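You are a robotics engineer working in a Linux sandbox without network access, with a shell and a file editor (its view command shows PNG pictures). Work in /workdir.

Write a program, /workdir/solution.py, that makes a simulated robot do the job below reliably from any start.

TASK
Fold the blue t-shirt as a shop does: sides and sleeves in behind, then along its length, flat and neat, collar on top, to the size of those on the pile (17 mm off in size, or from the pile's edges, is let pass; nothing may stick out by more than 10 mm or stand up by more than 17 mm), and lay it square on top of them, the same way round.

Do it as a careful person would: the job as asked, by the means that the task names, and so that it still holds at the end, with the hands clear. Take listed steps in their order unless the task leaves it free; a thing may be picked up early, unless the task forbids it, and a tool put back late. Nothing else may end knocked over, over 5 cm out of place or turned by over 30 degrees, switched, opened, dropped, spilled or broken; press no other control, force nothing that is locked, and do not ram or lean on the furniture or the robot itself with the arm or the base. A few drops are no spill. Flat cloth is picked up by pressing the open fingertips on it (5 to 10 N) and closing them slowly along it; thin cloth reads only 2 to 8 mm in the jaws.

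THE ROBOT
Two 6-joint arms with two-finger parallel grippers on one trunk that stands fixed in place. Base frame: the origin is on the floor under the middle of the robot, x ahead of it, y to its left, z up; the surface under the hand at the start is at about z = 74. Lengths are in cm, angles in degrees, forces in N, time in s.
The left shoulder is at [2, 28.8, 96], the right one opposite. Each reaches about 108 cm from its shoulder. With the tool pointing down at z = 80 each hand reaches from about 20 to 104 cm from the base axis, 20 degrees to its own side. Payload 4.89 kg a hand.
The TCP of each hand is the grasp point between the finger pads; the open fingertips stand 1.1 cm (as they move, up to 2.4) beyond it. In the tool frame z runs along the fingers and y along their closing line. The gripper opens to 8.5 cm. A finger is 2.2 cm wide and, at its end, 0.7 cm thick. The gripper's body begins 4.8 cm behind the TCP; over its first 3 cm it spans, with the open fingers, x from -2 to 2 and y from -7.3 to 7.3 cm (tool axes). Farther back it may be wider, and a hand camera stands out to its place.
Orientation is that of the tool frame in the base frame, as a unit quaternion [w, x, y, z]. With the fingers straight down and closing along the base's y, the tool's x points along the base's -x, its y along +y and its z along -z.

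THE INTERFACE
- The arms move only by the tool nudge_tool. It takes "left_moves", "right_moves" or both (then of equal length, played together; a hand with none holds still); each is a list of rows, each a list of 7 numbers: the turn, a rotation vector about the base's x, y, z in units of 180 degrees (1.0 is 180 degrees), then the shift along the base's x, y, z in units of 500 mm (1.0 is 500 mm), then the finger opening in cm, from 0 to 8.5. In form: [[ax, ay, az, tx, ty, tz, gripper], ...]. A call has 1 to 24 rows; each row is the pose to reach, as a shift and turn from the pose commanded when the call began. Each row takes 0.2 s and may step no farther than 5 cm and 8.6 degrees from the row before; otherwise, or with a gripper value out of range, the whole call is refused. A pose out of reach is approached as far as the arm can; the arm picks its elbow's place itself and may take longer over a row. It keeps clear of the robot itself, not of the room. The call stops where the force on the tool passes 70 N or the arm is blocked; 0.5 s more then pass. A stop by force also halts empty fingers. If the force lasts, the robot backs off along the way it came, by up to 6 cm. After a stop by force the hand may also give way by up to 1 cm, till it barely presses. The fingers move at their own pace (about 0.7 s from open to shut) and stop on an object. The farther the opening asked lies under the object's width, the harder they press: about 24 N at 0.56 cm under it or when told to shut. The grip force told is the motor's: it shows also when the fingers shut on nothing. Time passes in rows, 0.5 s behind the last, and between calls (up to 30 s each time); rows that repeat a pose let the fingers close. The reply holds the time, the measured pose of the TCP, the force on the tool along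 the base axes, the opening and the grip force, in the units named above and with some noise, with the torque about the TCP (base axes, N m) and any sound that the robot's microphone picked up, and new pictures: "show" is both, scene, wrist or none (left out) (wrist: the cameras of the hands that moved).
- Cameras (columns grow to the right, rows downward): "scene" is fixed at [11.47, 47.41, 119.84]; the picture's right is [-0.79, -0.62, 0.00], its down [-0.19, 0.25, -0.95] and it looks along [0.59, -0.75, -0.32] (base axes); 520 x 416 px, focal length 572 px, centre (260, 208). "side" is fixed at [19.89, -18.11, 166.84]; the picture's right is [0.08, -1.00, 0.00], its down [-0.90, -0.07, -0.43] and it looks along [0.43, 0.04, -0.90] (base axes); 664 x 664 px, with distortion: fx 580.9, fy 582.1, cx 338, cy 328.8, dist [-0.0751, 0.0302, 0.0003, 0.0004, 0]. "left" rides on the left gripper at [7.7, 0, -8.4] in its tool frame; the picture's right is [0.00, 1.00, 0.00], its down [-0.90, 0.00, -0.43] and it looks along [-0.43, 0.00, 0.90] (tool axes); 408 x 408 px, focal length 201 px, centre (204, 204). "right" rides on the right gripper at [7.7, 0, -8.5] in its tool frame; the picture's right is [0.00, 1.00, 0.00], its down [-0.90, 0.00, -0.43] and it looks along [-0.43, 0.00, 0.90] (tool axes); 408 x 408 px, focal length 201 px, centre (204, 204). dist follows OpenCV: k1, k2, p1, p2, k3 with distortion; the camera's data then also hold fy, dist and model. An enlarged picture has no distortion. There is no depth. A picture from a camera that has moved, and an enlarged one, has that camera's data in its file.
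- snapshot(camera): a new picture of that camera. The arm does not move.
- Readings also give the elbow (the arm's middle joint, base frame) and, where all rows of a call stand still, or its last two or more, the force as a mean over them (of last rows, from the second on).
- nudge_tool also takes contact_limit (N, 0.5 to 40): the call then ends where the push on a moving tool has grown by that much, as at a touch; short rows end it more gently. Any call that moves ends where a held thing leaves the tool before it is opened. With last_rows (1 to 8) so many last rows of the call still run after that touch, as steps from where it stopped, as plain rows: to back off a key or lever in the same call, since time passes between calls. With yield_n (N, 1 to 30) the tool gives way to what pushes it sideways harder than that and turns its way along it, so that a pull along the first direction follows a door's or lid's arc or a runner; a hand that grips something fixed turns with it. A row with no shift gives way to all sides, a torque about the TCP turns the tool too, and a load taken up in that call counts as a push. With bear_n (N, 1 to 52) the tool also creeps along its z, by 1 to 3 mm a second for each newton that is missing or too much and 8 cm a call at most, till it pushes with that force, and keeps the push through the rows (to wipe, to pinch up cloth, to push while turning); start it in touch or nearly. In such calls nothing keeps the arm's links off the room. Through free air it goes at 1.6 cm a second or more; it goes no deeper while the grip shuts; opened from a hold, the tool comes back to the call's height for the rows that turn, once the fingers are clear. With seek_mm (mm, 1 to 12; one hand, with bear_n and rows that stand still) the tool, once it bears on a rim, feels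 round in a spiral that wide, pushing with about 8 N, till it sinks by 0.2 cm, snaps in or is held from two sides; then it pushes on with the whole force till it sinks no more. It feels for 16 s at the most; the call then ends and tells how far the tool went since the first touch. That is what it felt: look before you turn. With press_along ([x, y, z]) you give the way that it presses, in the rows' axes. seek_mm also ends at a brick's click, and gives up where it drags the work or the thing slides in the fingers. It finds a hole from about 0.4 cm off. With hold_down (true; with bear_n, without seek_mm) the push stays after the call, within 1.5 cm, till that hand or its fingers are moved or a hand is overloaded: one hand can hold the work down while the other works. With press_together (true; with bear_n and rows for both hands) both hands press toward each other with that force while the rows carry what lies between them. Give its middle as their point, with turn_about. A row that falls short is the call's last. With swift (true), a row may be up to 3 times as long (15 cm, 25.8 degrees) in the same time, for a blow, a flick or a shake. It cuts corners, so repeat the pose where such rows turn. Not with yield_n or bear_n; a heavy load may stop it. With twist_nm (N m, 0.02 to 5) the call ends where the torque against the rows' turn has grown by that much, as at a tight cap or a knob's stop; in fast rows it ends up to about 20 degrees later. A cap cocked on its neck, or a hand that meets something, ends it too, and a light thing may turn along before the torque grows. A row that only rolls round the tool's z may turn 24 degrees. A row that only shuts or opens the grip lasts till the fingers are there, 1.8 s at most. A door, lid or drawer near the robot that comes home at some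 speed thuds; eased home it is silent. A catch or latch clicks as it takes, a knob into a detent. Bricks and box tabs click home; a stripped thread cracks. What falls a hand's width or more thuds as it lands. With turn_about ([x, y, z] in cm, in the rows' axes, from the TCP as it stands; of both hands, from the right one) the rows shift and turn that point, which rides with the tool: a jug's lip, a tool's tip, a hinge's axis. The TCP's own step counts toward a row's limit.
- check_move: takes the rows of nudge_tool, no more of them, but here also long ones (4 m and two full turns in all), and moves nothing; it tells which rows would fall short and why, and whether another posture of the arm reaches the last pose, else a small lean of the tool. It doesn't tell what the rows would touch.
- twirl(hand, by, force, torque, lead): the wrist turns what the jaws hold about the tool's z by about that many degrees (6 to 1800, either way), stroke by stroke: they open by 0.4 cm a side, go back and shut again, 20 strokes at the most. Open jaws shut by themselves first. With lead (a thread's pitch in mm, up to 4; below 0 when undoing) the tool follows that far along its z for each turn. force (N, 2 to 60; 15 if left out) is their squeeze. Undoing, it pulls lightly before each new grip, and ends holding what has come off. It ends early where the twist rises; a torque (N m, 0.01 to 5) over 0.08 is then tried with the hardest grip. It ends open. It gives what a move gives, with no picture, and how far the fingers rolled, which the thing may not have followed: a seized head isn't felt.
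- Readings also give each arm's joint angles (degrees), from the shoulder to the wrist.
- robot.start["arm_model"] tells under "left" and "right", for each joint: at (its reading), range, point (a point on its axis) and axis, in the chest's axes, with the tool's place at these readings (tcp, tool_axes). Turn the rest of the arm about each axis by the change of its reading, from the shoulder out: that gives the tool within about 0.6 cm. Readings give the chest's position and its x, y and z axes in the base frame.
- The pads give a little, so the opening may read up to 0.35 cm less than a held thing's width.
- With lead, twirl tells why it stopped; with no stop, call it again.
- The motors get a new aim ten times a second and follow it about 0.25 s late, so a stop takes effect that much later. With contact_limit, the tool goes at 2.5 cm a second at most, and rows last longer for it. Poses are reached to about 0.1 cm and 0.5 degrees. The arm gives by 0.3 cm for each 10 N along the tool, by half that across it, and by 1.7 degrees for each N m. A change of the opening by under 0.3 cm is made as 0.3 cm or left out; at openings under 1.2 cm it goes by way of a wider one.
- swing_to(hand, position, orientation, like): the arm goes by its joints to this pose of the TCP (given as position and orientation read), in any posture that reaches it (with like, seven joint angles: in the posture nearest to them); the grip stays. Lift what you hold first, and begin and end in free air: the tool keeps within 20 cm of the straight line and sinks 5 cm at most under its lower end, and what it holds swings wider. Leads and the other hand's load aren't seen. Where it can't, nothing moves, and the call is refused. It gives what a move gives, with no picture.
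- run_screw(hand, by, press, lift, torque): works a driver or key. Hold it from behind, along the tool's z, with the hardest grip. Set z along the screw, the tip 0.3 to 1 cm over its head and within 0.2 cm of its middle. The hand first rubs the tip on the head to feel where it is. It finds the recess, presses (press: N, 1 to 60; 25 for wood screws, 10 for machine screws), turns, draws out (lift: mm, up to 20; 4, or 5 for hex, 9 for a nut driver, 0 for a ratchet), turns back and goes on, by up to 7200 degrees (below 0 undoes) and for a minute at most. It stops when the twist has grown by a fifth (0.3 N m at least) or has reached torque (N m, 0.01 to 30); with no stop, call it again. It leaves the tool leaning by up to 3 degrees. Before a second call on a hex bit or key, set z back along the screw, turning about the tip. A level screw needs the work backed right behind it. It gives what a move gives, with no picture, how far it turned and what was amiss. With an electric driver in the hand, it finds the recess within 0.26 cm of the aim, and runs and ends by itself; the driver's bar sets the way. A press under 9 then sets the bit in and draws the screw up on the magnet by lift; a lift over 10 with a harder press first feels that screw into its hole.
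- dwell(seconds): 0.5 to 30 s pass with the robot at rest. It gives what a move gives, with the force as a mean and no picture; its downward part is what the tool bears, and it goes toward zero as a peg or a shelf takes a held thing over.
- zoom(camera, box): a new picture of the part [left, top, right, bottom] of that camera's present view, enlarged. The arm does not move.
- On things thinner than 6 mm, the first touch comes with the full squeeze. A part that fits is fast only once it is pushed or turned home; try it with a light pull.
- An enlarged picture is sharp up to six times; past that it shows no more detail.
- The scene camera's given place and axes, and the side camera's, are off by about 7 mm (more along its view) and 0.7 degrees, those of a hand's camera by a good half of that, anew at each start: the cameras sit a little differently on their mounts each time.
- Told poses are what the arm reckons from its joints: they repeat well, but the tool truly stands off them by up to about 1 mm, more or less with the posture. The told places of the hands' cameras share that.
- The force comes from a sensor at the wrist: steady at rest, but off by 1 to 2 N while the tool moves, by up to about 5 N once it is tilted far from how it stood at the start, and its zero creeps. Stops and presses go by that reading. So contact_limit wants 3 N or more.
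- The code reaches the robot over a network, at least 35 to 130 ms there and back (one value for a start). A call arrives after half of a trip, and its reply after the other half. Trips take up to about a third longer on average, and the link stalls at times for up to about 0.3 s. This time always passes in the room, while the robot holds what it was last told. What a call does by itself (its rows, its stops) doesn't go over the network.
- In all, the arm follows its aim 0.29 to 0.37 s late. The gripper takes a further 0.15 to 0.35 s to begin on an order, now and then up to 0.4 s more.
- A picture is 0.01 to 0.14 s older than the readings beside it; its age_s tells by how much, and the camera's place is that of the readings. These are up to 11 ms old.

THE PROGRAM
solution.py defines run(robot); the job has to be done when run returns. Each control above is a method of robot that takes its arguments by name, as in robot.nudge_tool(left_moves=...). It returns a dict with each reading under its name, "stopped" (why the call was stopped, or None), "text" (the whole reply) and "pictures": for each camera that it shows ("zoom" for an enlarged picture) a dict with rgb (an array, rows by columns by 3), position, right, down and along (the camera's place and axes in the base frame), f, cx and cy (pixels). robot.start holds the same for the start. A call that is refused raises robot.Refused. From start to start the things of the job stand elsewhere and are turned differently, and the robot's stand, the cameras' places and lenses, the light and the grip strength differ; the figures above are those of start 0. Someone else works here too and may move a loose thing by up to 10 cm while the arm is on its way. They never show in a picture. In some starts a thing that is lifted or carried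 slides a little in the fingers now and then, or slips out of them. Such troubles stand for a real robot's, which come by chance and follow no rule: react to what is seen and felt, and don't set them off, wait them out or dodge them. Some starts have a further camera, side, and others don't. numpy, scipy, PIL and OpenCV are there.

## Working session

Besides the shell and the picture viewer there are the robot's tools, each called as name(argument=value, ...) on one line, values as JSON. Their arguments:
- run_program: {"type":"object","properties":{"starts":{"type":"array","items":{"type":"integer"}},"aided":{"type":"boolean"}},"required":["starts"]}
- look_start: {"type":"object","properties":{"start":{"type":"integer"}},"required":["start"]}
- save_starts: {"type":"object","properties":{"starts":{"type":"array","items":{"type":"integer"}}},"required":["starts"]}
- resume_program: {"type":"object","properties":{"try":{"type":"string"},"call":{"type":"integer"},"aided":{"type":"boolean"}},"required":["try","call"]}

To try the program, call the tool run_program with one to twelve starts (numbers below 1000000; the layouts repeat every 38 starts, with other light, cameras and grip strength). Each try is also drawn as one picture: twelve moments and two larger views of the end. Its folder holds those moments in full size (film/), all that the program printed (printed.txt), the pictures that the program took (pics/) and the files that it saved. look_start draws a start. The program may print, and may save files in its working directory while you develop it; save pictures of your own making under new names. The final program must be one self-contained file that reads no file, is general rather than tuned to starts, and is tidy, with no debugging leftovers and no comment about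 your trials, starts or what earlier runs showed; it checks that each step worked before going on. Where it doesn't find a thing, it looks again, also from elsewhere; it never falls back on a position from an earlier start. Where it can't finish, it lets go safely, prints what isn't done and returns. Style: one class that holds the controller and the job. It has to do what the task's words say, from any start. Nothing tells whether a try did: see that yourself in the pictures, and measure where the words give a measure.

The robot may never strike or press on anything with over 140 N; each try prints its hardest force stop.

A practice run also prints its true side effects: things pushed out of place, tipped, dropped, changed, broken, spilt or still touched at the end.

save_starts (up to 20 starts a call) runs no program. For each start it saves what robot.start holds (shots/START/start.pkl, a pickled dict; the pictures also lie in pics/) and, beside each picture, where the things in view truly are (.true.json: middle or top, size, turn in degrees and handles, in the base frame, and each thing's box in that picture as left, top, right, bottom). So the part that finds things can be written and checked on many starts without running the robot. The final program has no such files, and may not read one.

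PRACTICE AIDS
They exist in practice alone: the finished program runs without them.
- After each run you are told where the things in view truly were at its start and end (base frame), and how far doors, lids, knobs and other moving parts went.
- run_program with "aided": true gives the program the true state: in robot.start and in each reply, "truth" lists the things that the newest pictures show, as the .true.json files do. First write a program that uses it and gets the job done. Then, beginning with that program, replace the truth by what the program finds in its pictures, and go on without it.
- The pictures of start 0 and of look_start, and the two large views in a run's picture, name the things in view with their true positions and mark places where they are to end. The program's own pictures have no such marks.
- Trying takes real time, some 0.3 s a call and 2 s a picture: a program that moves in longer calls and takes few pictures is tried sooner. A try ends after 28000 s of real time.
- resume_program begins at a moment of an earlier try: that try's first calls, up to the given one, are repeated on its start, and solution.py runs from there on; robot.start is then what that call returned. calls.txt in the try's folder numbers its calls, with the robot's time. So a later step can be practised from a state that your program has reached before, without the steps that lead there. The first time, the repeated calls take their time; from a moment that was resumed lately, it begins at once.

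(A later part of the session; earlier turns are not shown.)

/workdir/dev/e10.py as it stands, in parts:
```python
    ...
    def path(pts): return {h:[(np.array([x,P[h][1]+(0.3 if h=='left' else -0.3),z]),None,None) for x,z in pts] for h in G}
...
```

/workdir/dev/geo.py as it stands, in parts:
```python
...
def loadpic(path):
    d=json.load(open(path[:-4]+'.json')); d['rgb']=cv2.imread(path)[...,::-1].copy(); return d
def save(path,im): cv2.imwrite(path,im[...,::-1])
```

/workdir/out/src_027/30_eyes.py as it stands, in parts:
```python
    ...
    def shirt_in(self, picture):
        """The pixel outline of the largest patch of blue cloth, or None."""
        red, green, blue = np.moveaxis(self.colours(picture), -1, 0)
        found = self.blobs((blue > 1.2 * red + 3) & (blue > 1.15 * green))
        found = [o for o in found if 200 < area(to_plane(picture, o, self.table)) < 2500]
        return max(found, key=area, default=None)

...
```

View /workdir/out/a.png

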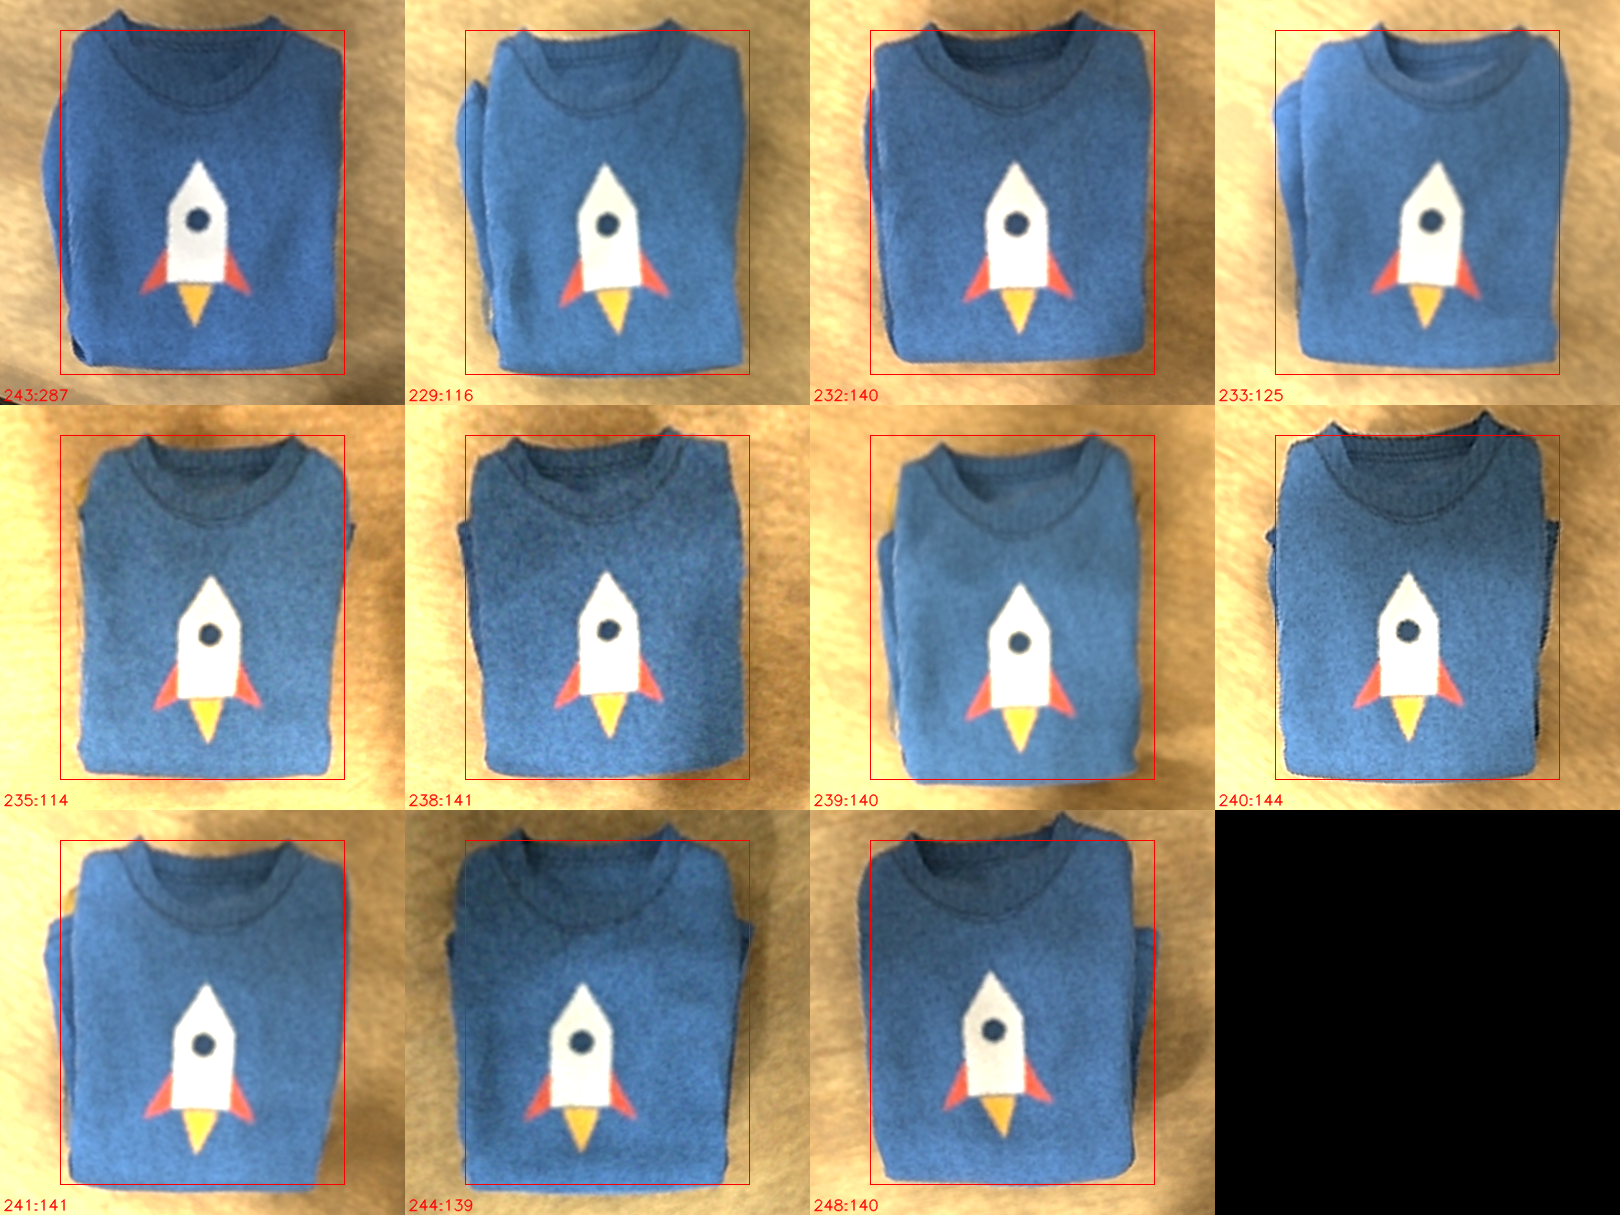

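```bash
cd /workdir && for f in dev/e[5-9].py dev/e1[01].py dev/x[1-6].py; do echo "== $f $(wc -l < $f)"; grep -n -i -e "#" -e "def " $f | cut -c1-140 | head -12; done; ls runs | cut -c1-3 | uniq -c | tr '\n' ' '
```

```text
== dev/e5.py 33
1:def run(robot):
== dev/e6.py 17
1:def run(robot):
== dev/e7.py 20
1:def run(robot):
== dev/e8.py 15
1:def run(robot):
== dev/e9.py 17
1:def run(robot):
7:    # over the fold end in one arc
== dev/e10.py 13
1:def run(robot):
8:    def path(pts): return {h:[(np.array([x,P[h][1]+(0.3 if h=='left' else -0.3),z]),None,None) for x,z in pts] for h in G}
== dev/e11.py 12
1:def run(robot):
== dev/x1.py 5
1:def run(robot):
== dev/x2.py 10
3:    def note(self,*a): note(*a)
5:def run(robot):
== dev/x3.py 12
3:    def note(self,*a): note(*a)
5:def run(robot):
== dev/x4.py 24
2:def run(robot):
8:        if kind<2:   # side by side
== dev/x5.py 39
3:    def lies_ready(s,o,f):
6:    def profile(f,tag):
11:    def pats(f):
20:def run(robot):
== dev/x6.py 40
3:    def shortfall(s,o):
6:    def relay(s,g,l,t):
8:    def fold_side(s,side):
10:    def result(f,tag):
12:    def probe_arms(f):
28:def run(robot):
      1 003       3 004      12 005       1 006       1 007       1 008       1 009       1 010       1 011       1 012       1 013       1 014       1 015       1 016       6 017       9 018       9 019       9 020      10 021       2 022      12 023      12 024      12 025      12 026      12 027      12 028 
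```

```bash
cd /workdir && for f in dev/e7.py dev/e8.py dev/e9.py dev/e10.py dev/e11.py dev/x4.py; do echo "== $f"; cut -c1-200 $f; done
```

```text
== dev/e7.py
def run(robot):
    b=B(robot); yc=9.1
    b.move('above',left=((30,25,95),down(-90),3.5),right=[((55,0,92),down(90),3),((62.6,yc,84),None,None),((62.6,yc,76.8),None,None)])
    b.pinch(['right'])
    p=b.pos['right'].copy()
    b.move('pull',step=3,right=[(p+[1,0,1],None,None),(p+[9,0,1],None,None),(p+[9,0,0.5],None,2.5),(p+[9,0,0.5],None,2.5),(p+[9,0,0.5],None,2.5),(p+[9,0,0.5],None,2.5),(p+[9,0,10],None,None)])
    t=shirt(b.r.snapshot(camera='side')); hem=t['own_corners'][0][0]; top=t['neck'][0]; say('hem',hem,top)
    G={'left':np.array([hem+0.4,yc+6.3,77.0]),'right':np.array([hem+0.4,yc-6.3,77.0])}; Y={'left':-90,'right':90}
    b.move('above',**{h:[(G[h]+[0,0,10],down(Y[h]),3.5),(G[h],None,None)] for h in G},show='wrist')
    b.pinch(show='wrist')
    seq={}
    for h in G:
        p0=b.pos[h]; seq[h]=[]
        for a in np.linspace(0,np.pi,17)[1:]:
            f=(1-np.cos(a))/2
            seq[h].append((np.array([p0[0]+(top-3.5-p0[0])*f,p0[1],76.6+2.0*f+14*np.sin(a)]),b.rot[h],0))
    b.rows(seq,'fold',show='both')
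    b.move('open',**{h:(None,None,2.5) for h in G})
    b.move('up',**{h:[(b.pos[h]+[1.5,0,2],None,None),(b.pos[h]+[2,0,12],None,None)] for h in G})
    b.move('look',left=((57,9,100),down(0),8.5),right=((57,-20,90),down(90,35,90),8.5),show='both')
== dev/e8.py
def run(robot):
    b=B(robot); yc=9.6
    b.move('away',left=((40,34,100),down(-60,30,-60),8.5),right=[((62,-5,92),down(90),5.5),((67,yc,86),None,None),((69,yc,80),None,None),((69,yc,77.4),None,None)],show='wrist')
    b.pinch(['right'],f=9,show='wrist')
    p0=b.pos['right'].copy()
    b.move('lift',step=3,right=[(p0+[-3,0,8],None,None),(p0+[-10,0,18],None,None),(p0+[-18,0,26],None,None)],left=(None,None,None),show='both')
    c=np.array([54.2,-45.6,0]); d=dirv(2); near=c-d*11.45
    b.move('carry',right=[((44,-18,106),down(0),None),(at(near+d*0.5,106),down(-88),None)],left=((45,-5,100),down(-90,40,-90),None),hold=3,show='both')
    seq=[(at(near+d*0.5,z),b.rot['right'],0) for z in (104,102,100.5)]
    for a in np.linspace(np.pi/2,0.07,12)[1:]:
        seq.append((at(near+d*(0.5+19*np.cos(a)),78.2+2.45+19.5*np.sin(a)),b.rot['right'],0))
    b.rows({'right':seq,'left':[(b.pos['left'],b.rot['left'],8.5)]},'lay',show='both')
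    b.move('open',right=(None,None,4))
    p0=b.pos['right']
    b.move('up',right=[(p0+d*1.5+[0,0,2],None,None),(p0+d*2+[0,0,12],None,None),((50,-43,105),down(0),8.5)],left=(None,None,None),show='both')
== dev/e9.py
def run(robot):
    b=B(robot); yc=9.4
    G={'left':np.array([67.8,yc+6.8,77.6]),'right':np.array([67.8,yc-6.8,77.6])}; Y={'left':-90,'right':90}
    b.move('above',**{h:[(G[h]+[-4,0,14],down(Y[h]),5),(G[h]+[0,0,5],None,None),(G[h],None,None)] for h in G},show='wrist')
    b.pinch(f=9,show='wrist')
    P={h:b.pos[h].copy() for h in G}
    # over the fold end in one arc
    seq={h:[] for h in G}
    for a in np.linspace(0,np.pi,17)[1:]:
        for h in G:
            f=(1-np.cos(a))/2
            seq[h].append((np.array([P[h][0]-37*f,P[h][1]+(0.5 if h=='left' else -0.5)*min(1,a),76.8+1.2*f+20.5*np.sin(a)]),b.rot[h],0))
    b.rows({h:v[:8] for h,v in seq.items()},'flip',show='both')
    b.rows({h:v[8:] for h,v in seq.items()},'flip',show='both')
    b.move('open',**{h:(None,None,3.5) for h in G})
    b.move('up',**{h:[(b.pos[h]+[-1.5,0,2],None,None),(b.pos[h]+[-2,0,12],None,None)] for h in G})
    b.move('look',left=((38,9,100),down(0),8.5),right=((38,-20,90),down(90,35,90),8.5),show='both')
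== dev/e10.py
def run(robot):
    b=B(robot); yc=9.5
    G={'left':np.array([51.5,yc+7,77.6]),'right':np.array([51.5,yc-7,77.6])}; Y={'left':-90,'right':90}
    b.move('above',**{h:[(G[h]+[0,0,14],down(Y[h]),4.5),(G[h]+[0,0,5],None,None),(G[h],None,None)] for h in G},show='wrist')
    b.pinch(f=8,show='wrist')
    P={h:b.pos[h].copy() for h in G}
    if min(b.last[h+'_grip_width'] for h in G)<0.1: return
    def path(pts): return {h:[(np.array([x,P[h][1]+(0.3 if h=='left' else -0.3),z]),None,None) for x,z in pts] for h in G}
    b.move('lift',step=3.5,show='both',**path([(52,84),(56,93),(58,101),(50,102),(34,102)]),hold=2)
    b.move('lay',step=3,show='both',**path([(34,100),(38,95),(44,88),(51,81),(57,78.2)]))
    b.move('open',**{h:(None,None,3.5) for h in G})
    b.move('up',**{h:[(b.pos[h]+[1.0,0,2],None,None),(b.pos[h]+[2,0,12],None,None)] for h in G})
    b.move('look',left=((44,9,100),down(0),8.5),right=((44,-20,90),down(90,35,90),8.5),show='both')
== dev/e11.py
def run(robot):
    b=B(robot)
    G=np.array([48.0,0.9,77.8])
    b.move('above',left=((45,30,100),None,None),right=[(G+[0,-10,14],down(0),6),(G+[0,0,6],None,None),(G,None,None)],show='wrist')
    b.pinch(['right'],f=8,show='wrist')
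    if b.last['right_grip_width']<0.1: return
    p=b.pos['right'].copy()
    b.move('drag',step=3,right=[(p+[0,-3,3],None,None),((53.5,-20,86),down(2,20,-90),None),((54,-33,86),None,None)],show='both')
    b.move('drag',step=3,right=[((54,-42,85.5),None,None),((54.2,-51,83),None,None),((54.2,-54,81.8),None,None)],left=(None,None,None),show='both')
    b.move('open',right=(None,None,4))
    p=b.pos['right'].copy()
    b.move('up',right=[(p+[0,0,3],None,None),(p+[0,2,12],None,None),((50,-43,103),down(0),8.5)],left=(None,None,None),show='both')
== dev/x4.py
@guarded
def run(robot):
    import pickle
    f=ShirtFolder(robot); f.move({'left':[dict(xy=(55,20),z=105,yaw=0,lean=0)],'right':[dict(xy=(55,-20),z=105,yaw=0,lean=0)]})
    rng=np.random.default_rng(int(robot.start['left_position'][0]*100)); out=[]
    for i in range(400):
        kind=i%4
        if kind<2:   # side by side
            mid=np.array([rng.uniform(27,75),rng.uniform(-52,5)]); way=rng.uniform(-33,33); span=rng.uniform(11,15); z=rng.uniform(75,103)
            lean=rng.uniform(0,45)*heading(way)+(0,rng.uniform(-20,5)); sp=rng.uniform(0,10)
            P=f.pair(mid,way+90,span); Y=f.side_by_side(way); Ln={'left':lean-sp*heading(way+90),'right':lean}
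        else:
            line=rng.choice([0,180])+rng.uniform(-18,18); span=rng.uniform(24,34); z=rng.choice([75,rng.uniform(75,118)])
            mid=np.array([rng.uniform(40,75),rng.uniform(-22,22)]); P=f.pair(mid,line,span)
            Y={h:f.yaw_for(h,P[h],line+90) for h in HANDS}; l=rng.uniform(-35,35)*heading(90)*(kind==3); Ln={h:l for h in HANDS}
        try: poses={h:f.pose(h,np.r_[P[h],z,Y[h],Ln[h],0]) for h in HANDS}
        except RuntimeError: continue
        o={}
        for h in HANDS:
            p,q=f.tool(h); o[h+'_moves']=[[*((poses[h][1]*q.inv()).as_rotvec()/np.pi).tolist(),*((poses[h][0]-p)/50).tolist(),1.0]]
        r=robot.check_move(**o)
        if i<6: say(r)
        out.append((kind,{h:(np.r_[P[h],z],Y[h],f.lean_to_reach(h,np.r_[P[h],z],Ln[h])) for h in HANDS},r['text']))
    pickle.dump(out,open('cm.pkl','wb'))
```

```bash
cd /workdir && for d in runs/01[0-6]*; do echo $d $(grep -c "over the fold end" $d/solution.py) $(ls $d/pics | grep -c png); done; d=$(grep -l "over the fold end" runs/*/solution.py | head -1 | xargs dirname); echo $d; ls $d/pics | grep png | tr '\n' ' '; cut -c1-220 $d/log.txt | tail -14
```

```text
runs/010_start2 0 14
runs/011_start2 0 18
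runs/012_start2 1 16
runs/013_start2 0 16
runs/014_start2 0 16
runs/015_start2 0 6
runs/016_start2 0 14
runs/012_start2
066_left.png 066_right.png 066_scene.png 067_left.png 067_right.png 068_left.png 068_right.png 070_left.png 070_right.png 070_scene.png 071_left.png 071_right.png 071_scene.png 074_left.png 074_right.png 074_scene.png [1] above t=119.3 | l [67.9, 16.2, 77.6] F[-0.1, 0.3, 0.6] w5.04 g0.3 | r [67.8, 2.7, 77.6] F[-0.5, -0.3, 0.8] w5.04 g0.0
    T [[70.5, 4.4, 76.2], [69.2, 14.5, 76.6], [57.5, 15.9, 76.3], [55.7, 6.0, 76.0]] [71.1, 10.2, 74.2] 78.1 0.28
[2] pinch t=125.8 | l [68.0, 16.2, 77.0] F[0.5, 0.4, 9.8] w0.72 g16.6 | r [67.9, 2.6, 77.1] F[-0.9, 0.6, 8.8] w0.79 g14.4
    T [[69.2, 4.6, 75.5], [68.2, 15.0, 77.3], [59.1, 16.0, 76.3], [57.2, 5.9, 76.0]] [70.3, 10.7, 75.9] 78.4 0.25
[3] flip t=128.9 | l [49.4, 16.7, 97.4] F[0.0, -0.4, 0.1] w0.68 g14.8 | r [49.3, 2.1, 97.4] F[0.3, 0.2, -0.5] w0.76 g13.5
    T [[50.6, 4.1, 95.9], [49.6, 15.5, 97.8], [46.4, 16.2, 83.1], [50.9, 7.1, 79.5]] [50.9, 15.8, 90.1] 98.8 0.15
[4] flip t=131.3 | l [30.9, 16.7, 78.0] F[0.4, 0.6, 14.6] w0.68 g15.3 | r [30.8, 2.1, 77.6] F[-0.2, 0.5, 1.6] w0.76 g13.5
    T [[32.1, 4.1, 76.0], [31.2, 15.5, 78.3], [34.4, 17.0, 74.7], [38.2, 8.0, 76.0]] [34.1, 16.5, 77.5] 79.4 0.24
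[5] open t=134.1 | l [30.9, 16.7, 78.3] F[-0.5, 0.2, 1.7] w3.46 g0.0 | r [30.8, 2.1, 77.6] F[-0.2, 0.1, 0.4] w3.49 g0.1
    T [[32.8, 4.2, 76.0], [31.2, 16.3, 79.0], [34.5, 16.9, 74.7], [38.3, 8.0, 76.0]] [35.3, 16.6, 77.4] 79.8 0.25
[6] up t=135.6 | l [28.9, 16.7, 89.5] F[-0.4, -0.2, -0.1] w3.49 g0.0 | r [28.8, 2.0, 89.5] F[0.1, -0.1, -0.3] w3.49 g0.2
    T [[32.7, 4.8, 76.3], [29.8, 15.3, 80.6], [34.4, 17.0, 74.9], [38.3, 8.0, 76.0]] [35.1, 16.7, 78.0] 81.1 0.25
[7] look t=139.6 | l [37.8, 9.1, 99.5] F[0.4, 0.2, -0.3] w8.53 g0.0 | r [37.9, -20.1, 89.5] F[-0.6, 0.1, -1.1] w8.53 g0.1
    T [[32.7, 4.8, 76.3], [29.8, 15.3, 80.6], [34.4, 17.0, 74.9], [38.3, 8.0, 76.0]] [35.1, 16.7, 78.0] 81.1 0.25
```

```bash
cd /workdir && python - <<'E'
from PIL import Image
fs=['012_start2/pics/066_scene','012_start2/pics/070_scene','012_start2/pics/071_scene','012_start2/pics/074_left']
o=Image.new('RGB',(1600,400))
for k,f in enumerate(fs): o.paste(Image.open(f'runs/{f}.png').convert('RGB').resize((400,400 if 'left' in f else 320)),(400*k,0))
o.save('out/a.png')
E
```

```text
(no output)
```

View /workdir/out/a.png

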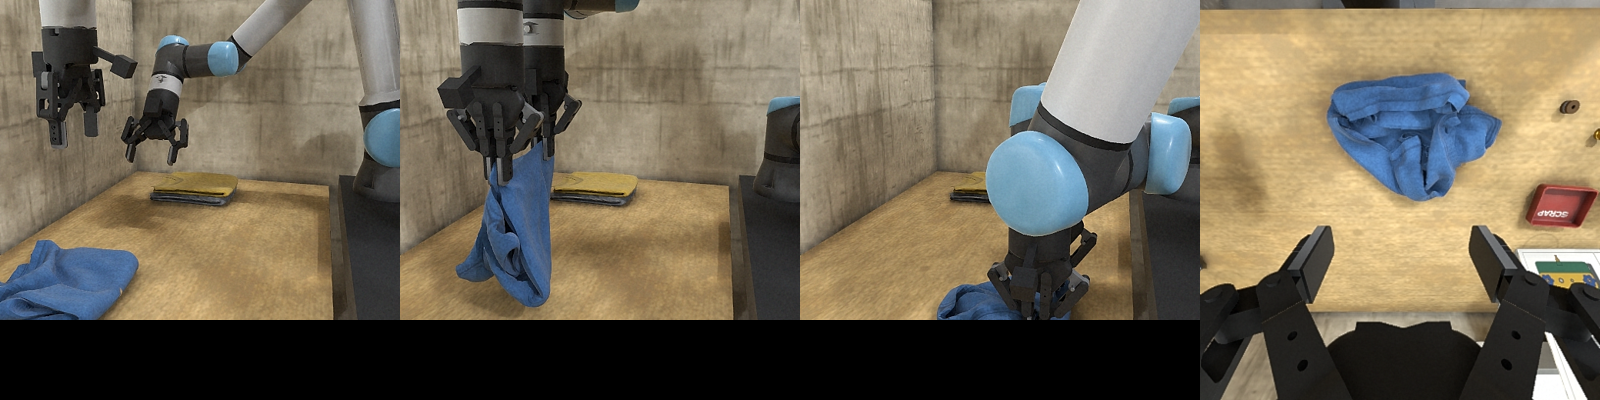

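```bash
cd /workdir && cat > dev/t30.py <<'E'
import sys,re,glob,os,pickle; sys.path[:0]=['/workdir','/workdir/dev']; os.chdir('/tmp')
import numpy as np, cv2
from geo import *
src=''.join(open(f).read() for f in sorted(glob.glob('/workdir/src/*.py'))); S={}; exec(src,S); exec(open('/workdir/dev/layouts.py').read(),S)
f=S['ShirtFolder'].__new__(S['ShirtFolder']); f.table=74.
out=[]
for d in sorted(sum((glob.glob(f'/workdir/runs/{r}_*') for r in sys.argv[1:]),[])):
    s=int(d.split('start')[1]); T=open(d+'/log.txt').read().split('\n')
    pics=[p for p in sorted(glob.glob(d+'/pics/*right.png')) if not os.path.basename(p).startswith('000')]
    k=-1; cur={}
    def outline(k,z):
        P=loadpic(pics[k]); o=f.shirt_in(P); return S['closed'](S['to_plane'](P,o,z))
    for l in T:
        if '] snap' in l: k+=1
        elif '> side True' in l: cur={'strip':outline(k,74.5),'run':d[-12:],'s':s}
        elif '> package' in l and 'strip' in cur: cur['pack0']=outline(k,74.8)
        elif 'pinch<turn_over' in l and 'strip' in cur: cur['g0']=np.array([eval(x) for x in re.findall(r'\|. (\[.*?\])',l)])
        elif 'pinch<lay_on_pile' in l and 'pack0' in cur:
            cur['pack']=outline(k,75.3); cur['g']=np.array([eval(x) for x in re.findall(r'\|. (\[.*?\])',l)])
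        elif '> laid' in l and 'pack' in cur and 'fin' not in cur:
            cur['fin' if 'laid' in cur else 'laid']=outline(k,79.1); cur['pic']=pics[k]
            if cur.get('in') is None: cur['in']=1; out.append(cur)
pickle.dump(out,open('/workdir/out/outl.pkl','wb')); print(len(out))
E
python dev/t30.py 026 027 028
cat > dev/t31.py <<'E'
import sys,pickle,os,glob; os.chdir('/tmp')
import numpy as np
src=''.join(open(f).read() for f in sorted(glob.glob('/workdir/src/*.py'))); S={}; exec(src,S); exec(open('/workdir/dev/layouts.py').read(),S)
axes,heading,bearing,wrap=[S[k] for k in('axes','heading','bearing','wrap')]; rect=S['ShirtFolder'].rectangle
def prof(o,m,w,us):
    u,v=((o-m)@axes(w).T).T
    return np.array([(v[abs(u-a)<.6].min(),v[abs(u-a)<.6].max()) for a in us])
def axis(o,toward):
    m,w,L,W=rect(o,toward); us=np.linspace(-L/2+2,L/2-4,12); c=prof(o,m,w,us).mean(1); k,b=np.polyfit(us,c,1)
    return m+b*heading(w+90),w+np.degrees(k),L,W,np.degrees(k)
D=pickle.load(open('/workdir/out/outl.pkl','rb')); R=[]
for c in D:
    L=S['LAY'][c['s']%38]; pw=L['yaw']+90
    m,w,l,W=rect(c['strip'],180); p=prof(c['strip'],m,w,[-l/2+2,-l/2+10,-1,l/2-12,l/2-5]); cs,ws=p.mean(1),np.ptp(p,axis=1)
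    m1,w1,l1,W1,k1=axis(c['pack'],180); skew=wrap(bearing(c['g'][0]-c['g'][1])+90-w1); p=prof(c['pack'],m1,w1,[-l1/2+2,0,l1/2-6]); wp=np.ptp(p,axis=1)
    goff=(c['g'][:,:2].mean(0)-m1)@heading(w1+90)
    o=c.get('fin',c['laid']); m2,w2,l2,W2,k2=axis(o,pw); p=prof(o,np.array(L['pile']),pw,np.r_[-l2/2+2,0,l2/2-7.5,l2/2-3]); wf=np.ptp(p,axis=1); cf=p.mean(1)
    R.append([c['s'],*ws,cs[0]-cs[4],cs[2]-(cs[0]+cs[4])/2,*wp,skew,goff,*wf,*cf,wrap(w2-pw),pw])
R=np.array(R); np.set_printoptions(linewidth=200,precision=1,suppress=True)
names='s s_hem s10 s_mid s31 s38 hemoff bow p_cr p_mid p_hem skew goff f_cr f_mid f_hem f_sh c_cr c_mid c_hem c_sh rot way'.split()
if len(sys.argv)>1: print(names); print(R[-int(sys.argv[1]):])
print(' '.join('%s %.1f±%.1f'%t for t in zip(names,R.mean(0),R.std(0))))
X=dict(zip(names,R.T))
def reg(y,*cols):
    Y=eval(y,{},X); A=np.c_[np.ones(len(Y)),np.array([eval(c,{},X) for c in cols]).T]; c=np.linalg.lstsq(A,Y,rcond=None)[0]; res=Y-A@c
    se=np.sqrt(np.diag(np.linalg.inv(A.T@A)))*res.std()
    print(y,'sd %.2f -> %.2f'%(Y.std(),res.std()),*['%s %.2f(%.2f)'%t for t in zip(['1',*cols],c,se)])
reg('rot','skew','way','hemoff','bow'); reg('c_hem-c_sh','hemoff','bow','skew','way'); reg('f_hem','s_hem','s38'); reg('f_sh','s38','s_hem'); reg('f_cr','s_mid'); reg('c_cr','goff','way'); reg('c_sh','skew','goff','way','hemoff')
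E
python dev/t31.py 12
```

```text
43Traceback (most recent call last):
  File "/workdir/dev/t31.py", line 17, in <module>
    o=c.get('fin',c['laid']); m2,w2,l2,W2,k2=axis(o,pw); p=prof(o,np.array(L['pile']),pw,np.r_[-l2/2+2,0,l2/2-7.5,l2/2-3]); wf=np.ptp(p,axis=1); cf=p.mean(1)
                                                           ~~~~^^^^^^^^^^^^^^^^^^^^^^^^^^^^^^^^^^^^^^^^^^^^^^^^^^^^^^^^^^^
  File "/workdir/dev/t31.py", line 7, in prof
    return np.array([(v[abs(u-a)<.6].min(),v[abs(u-a)<.6].max()) for a in us])
                      ~~~~~~~~~~~~~~~~~~^^
    return umr_minimum(a, axis, None, out, keepdims, initial, where)
ValueError: zero-size array to reduction operation minimum which has no identity
```

```bash
cd /workdir && sed -i "s/p=prof(o,np.array(L\['pile'\]),pw,/p=prof(o,np.array(L['pile'])+((m2-L['pile'])@heading(pw))*heading(pw),pw,/" dev/t31.py && sed -i "s/^for c in D:/for c in D:\n    if c['s']%38 in (21,23,28): continue/" dev/t31.py && python dev/t31.py 12
```

```text
['s', 's_hem', 's10', 's_mid', 's31', 's38', 'hemoff', 'bow', 'p_cr', 'p_mid', 'p_hem', 'skew', 'goff', 'f_cr', 'f_mid', 'f_hem', 'f_sh', 'c_cr', 'c_mid', 'c_hem', 'c_sh', 'rot', 'way']
[[229.   16.   16.4  16.   16.1  15.6  -0.4  -0.1  16.5  16.7  16.5  -0.8   0.1  16.4  18.   19.   16.4  -0.7   0.4   0.5  -0.4   3.8  28. ]
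 [232.   15.5  16.5  16.5  16.7  16.5  -0.4   0.5  16.8  16.8  16.6   1.    0.4  17.1  18.3  18.8  17.8  -0.2   0.3   0.4   0.1   2.   23. ]
 [233.   15.8  16.4  16.1  16.   15.9  -0.1  -0.   17.1  16.3  16.2   0.9  -0.3  17.1  18.5  19.2  18.3  -0.7  -0.3  -0.3  -0.7   1.4  33. ]
 [235.   15.1  16.2  16.1  15.8  15.5  -0.2  -0.1  17.   16.5  15.8  -2.1  -0.1  16.5  16.6  17.2  16.8  -0.2  -0.6  -0.8  -1.   -3.   -3. ]
 [238.   15.7  15.9  16.3  16.3  16.3  -0.1   0.3  16.7  16.2  16.2   2.    0.   16.9  17.8  18.4  16.9  -0.5   0.2   0.4   0.3   3.5  13. ]
 [239.   14.7  15.   15.2  14.6  13.9  -0.4   0.2  15.3  15.1  14.9   0.5  -0.1  15.2  16.7  17.   15.2  -0.3   0.2   0.3  -0.2   2.   15. ]
 [240.   16.   16.4  16.2  15.7  15.2   0.1  -0.   16.7  16.9  16.5   1.7   0.4  16.5  18.3  18.7  16.7   0.5   0.5   0.4   0.4  -0.3  34. ]
 [241.   16.3  16.6  16.5  16.5  16.    0.2   0.4  16.8  16.4  16.2   2.1   0.6  16.7  19.1  20.   17.6   0.5   0.2   0.5  -0.6  -0.9  31. ]
 [243.   15.9  16.4  16.7  17.1  16.9  -0.4   0.1  17.4  17.1  17.1  -0.1   0.   17.1  18.   18.   17.5  -0.3  -0.6  -0.8  -1.   -2.9  21. ]
 [243.   15.1  16.4  16.6  17.2  17.4  -0.1  -0.   17.5  17.2  17.2  -1.1   0.2  17.5  19.7  19.6  18.1   0.    0.8   0.6  -0.1   0.5  21. ]
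 [244.   16.3  17.2  17.1  16.7  16.8  -0.2  -0.   17.8  17.8  17.6   0.2   0.8  17.4  18.8  19.9  17.8   0.8   0.8   0.6   0.8  -1.  -28. ]
 [248.   15.8  16.4  16.6  16.6  16.4   0.    0.1  17.2  16.9  16.3   3.2   0.3  16.8  18.7  19.5  17.5   0.4   0.4   0.2   1.    1.  -11. ]]
s 200.0±29.9 s_hem 15.8±0.8 s10 16.4±0.6 s_mid 16.5±0.5 s31 16.4±0.6 s38 16.3±0.8 hemoff -0.2±0.3 bow 0.2±0.2 p_cr 17.1±0.7 p_mid 16.9±0.7 p_hem 16.8±0.7 skew 0.5±1.3 goff 0.2±0.3 f_cr 17.0±0.7 f_mid 18.5±0.9 f_hem 19.0±0.9 f_sh 17.5±1.0 c_cr -0.0±1.1 c_mid 0.2±0.9 c_hem 0.2±0.9 c_sh -0.1±1.1 rot 0.3±2.9 way 5.9±20.1
rot sd 2.89 -> 2.78 1 0.23(0.63) skew 0.59(0.35) way 0.00(0.02) hemoff -0.66(1.75) bow -2.14(2.36)
c_hem-c_sh sd 0.53 -> 0.47 1 0.29(0.10) hemoff -0.08(0.29) bow 0.66(0.40) skew -0.20(0.06) way 0.00(0.00)
f_hem sd 0.91 -> 0.64 1 3.54(2.52) s_hem 0.61(0.13) s38 0.35(0.14)
f_sh sd 1.02 -> 0.71 1 -0.68(2.80) s38 0.68(0.15) s_hem 0.44(0.14)
f_cr sd 0.69 -> 0.28 1 -2.51(1.34) s_mid 1.18(0.08)
c_cr sd 1.09 -> 0.95 1 -0.41(0.18) goff 1.66(0.51) way 0.02(0.01)
c_sh sd 1.10 -> 0.87 1 -0.56(0.20) skew 0.34(0.11) goff 1.39(0.47) way 0.01(0.01) hemoff 0.61(0.49)
```

```bash
cd /workdir && grep -h "> pile" runs/02[678]*/log.txt | tr -d '[],' | awk '{n++; for(i=3;i<=8;i++){s[i]+=$i;q[i]+=$i*$i}} END{for(i=3;i<=8;i++) printf "%.2f±%.2f ", s[i]/n, sqrt(q[i]/n-(s[i]/n)^2); print n}'; python - <<'E'
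import sys,pickle,os,glob; os.chdir('/tmp')
import numpy as np
src=''.join(open(f).read() for f in sorted(glob.glob('/workdir/src/*.py'))); S={}; exec(src,S); exec(open('/workdir/dev/layouts.py').read(),S)
D=pickle.load(open('/workdir/out/outl.pkl','rb')); R=[]
for c in D:
    if c['s']%38 in(21,23,28) or 'fin' not in c: continue
    L=S['LAY'][c['s']%38]; loc=(c['fin']-L['pile'])@S['axes'](L['yaw']+90).T
    r=[]
    for q in (0,3,12):
        lo,hi=np.percentile(loc,[q,100-q],axis=0); r+=[-lo[0]-11.45,hi[0]-11.45,hi[0]-lo[0]-22.9,hi[1]-lo[1]-18.9]
    R.append(r)
R=np.array(R); print('near far len wid for q=0,3,12'); print(np.median(R,0).round(2)); print(R.std(0).round(2))
E
```

```text
-0.19±0.10 -0.14±0.24 1.26±1.02 22.77±0.27 18.89±0.29 78.24±0.11 36
near far len wid for q=0,3,12
[ 0.41  0.01  0.5   0.33  0.35 -0.53  0.07  0.04  0.18 -1.02 -0.75 -1.  ]
[0.99 0.94 0.66 0.87 0.97 0.9  0.62 0.81 0.92 0.92 0.61 0.72]
```

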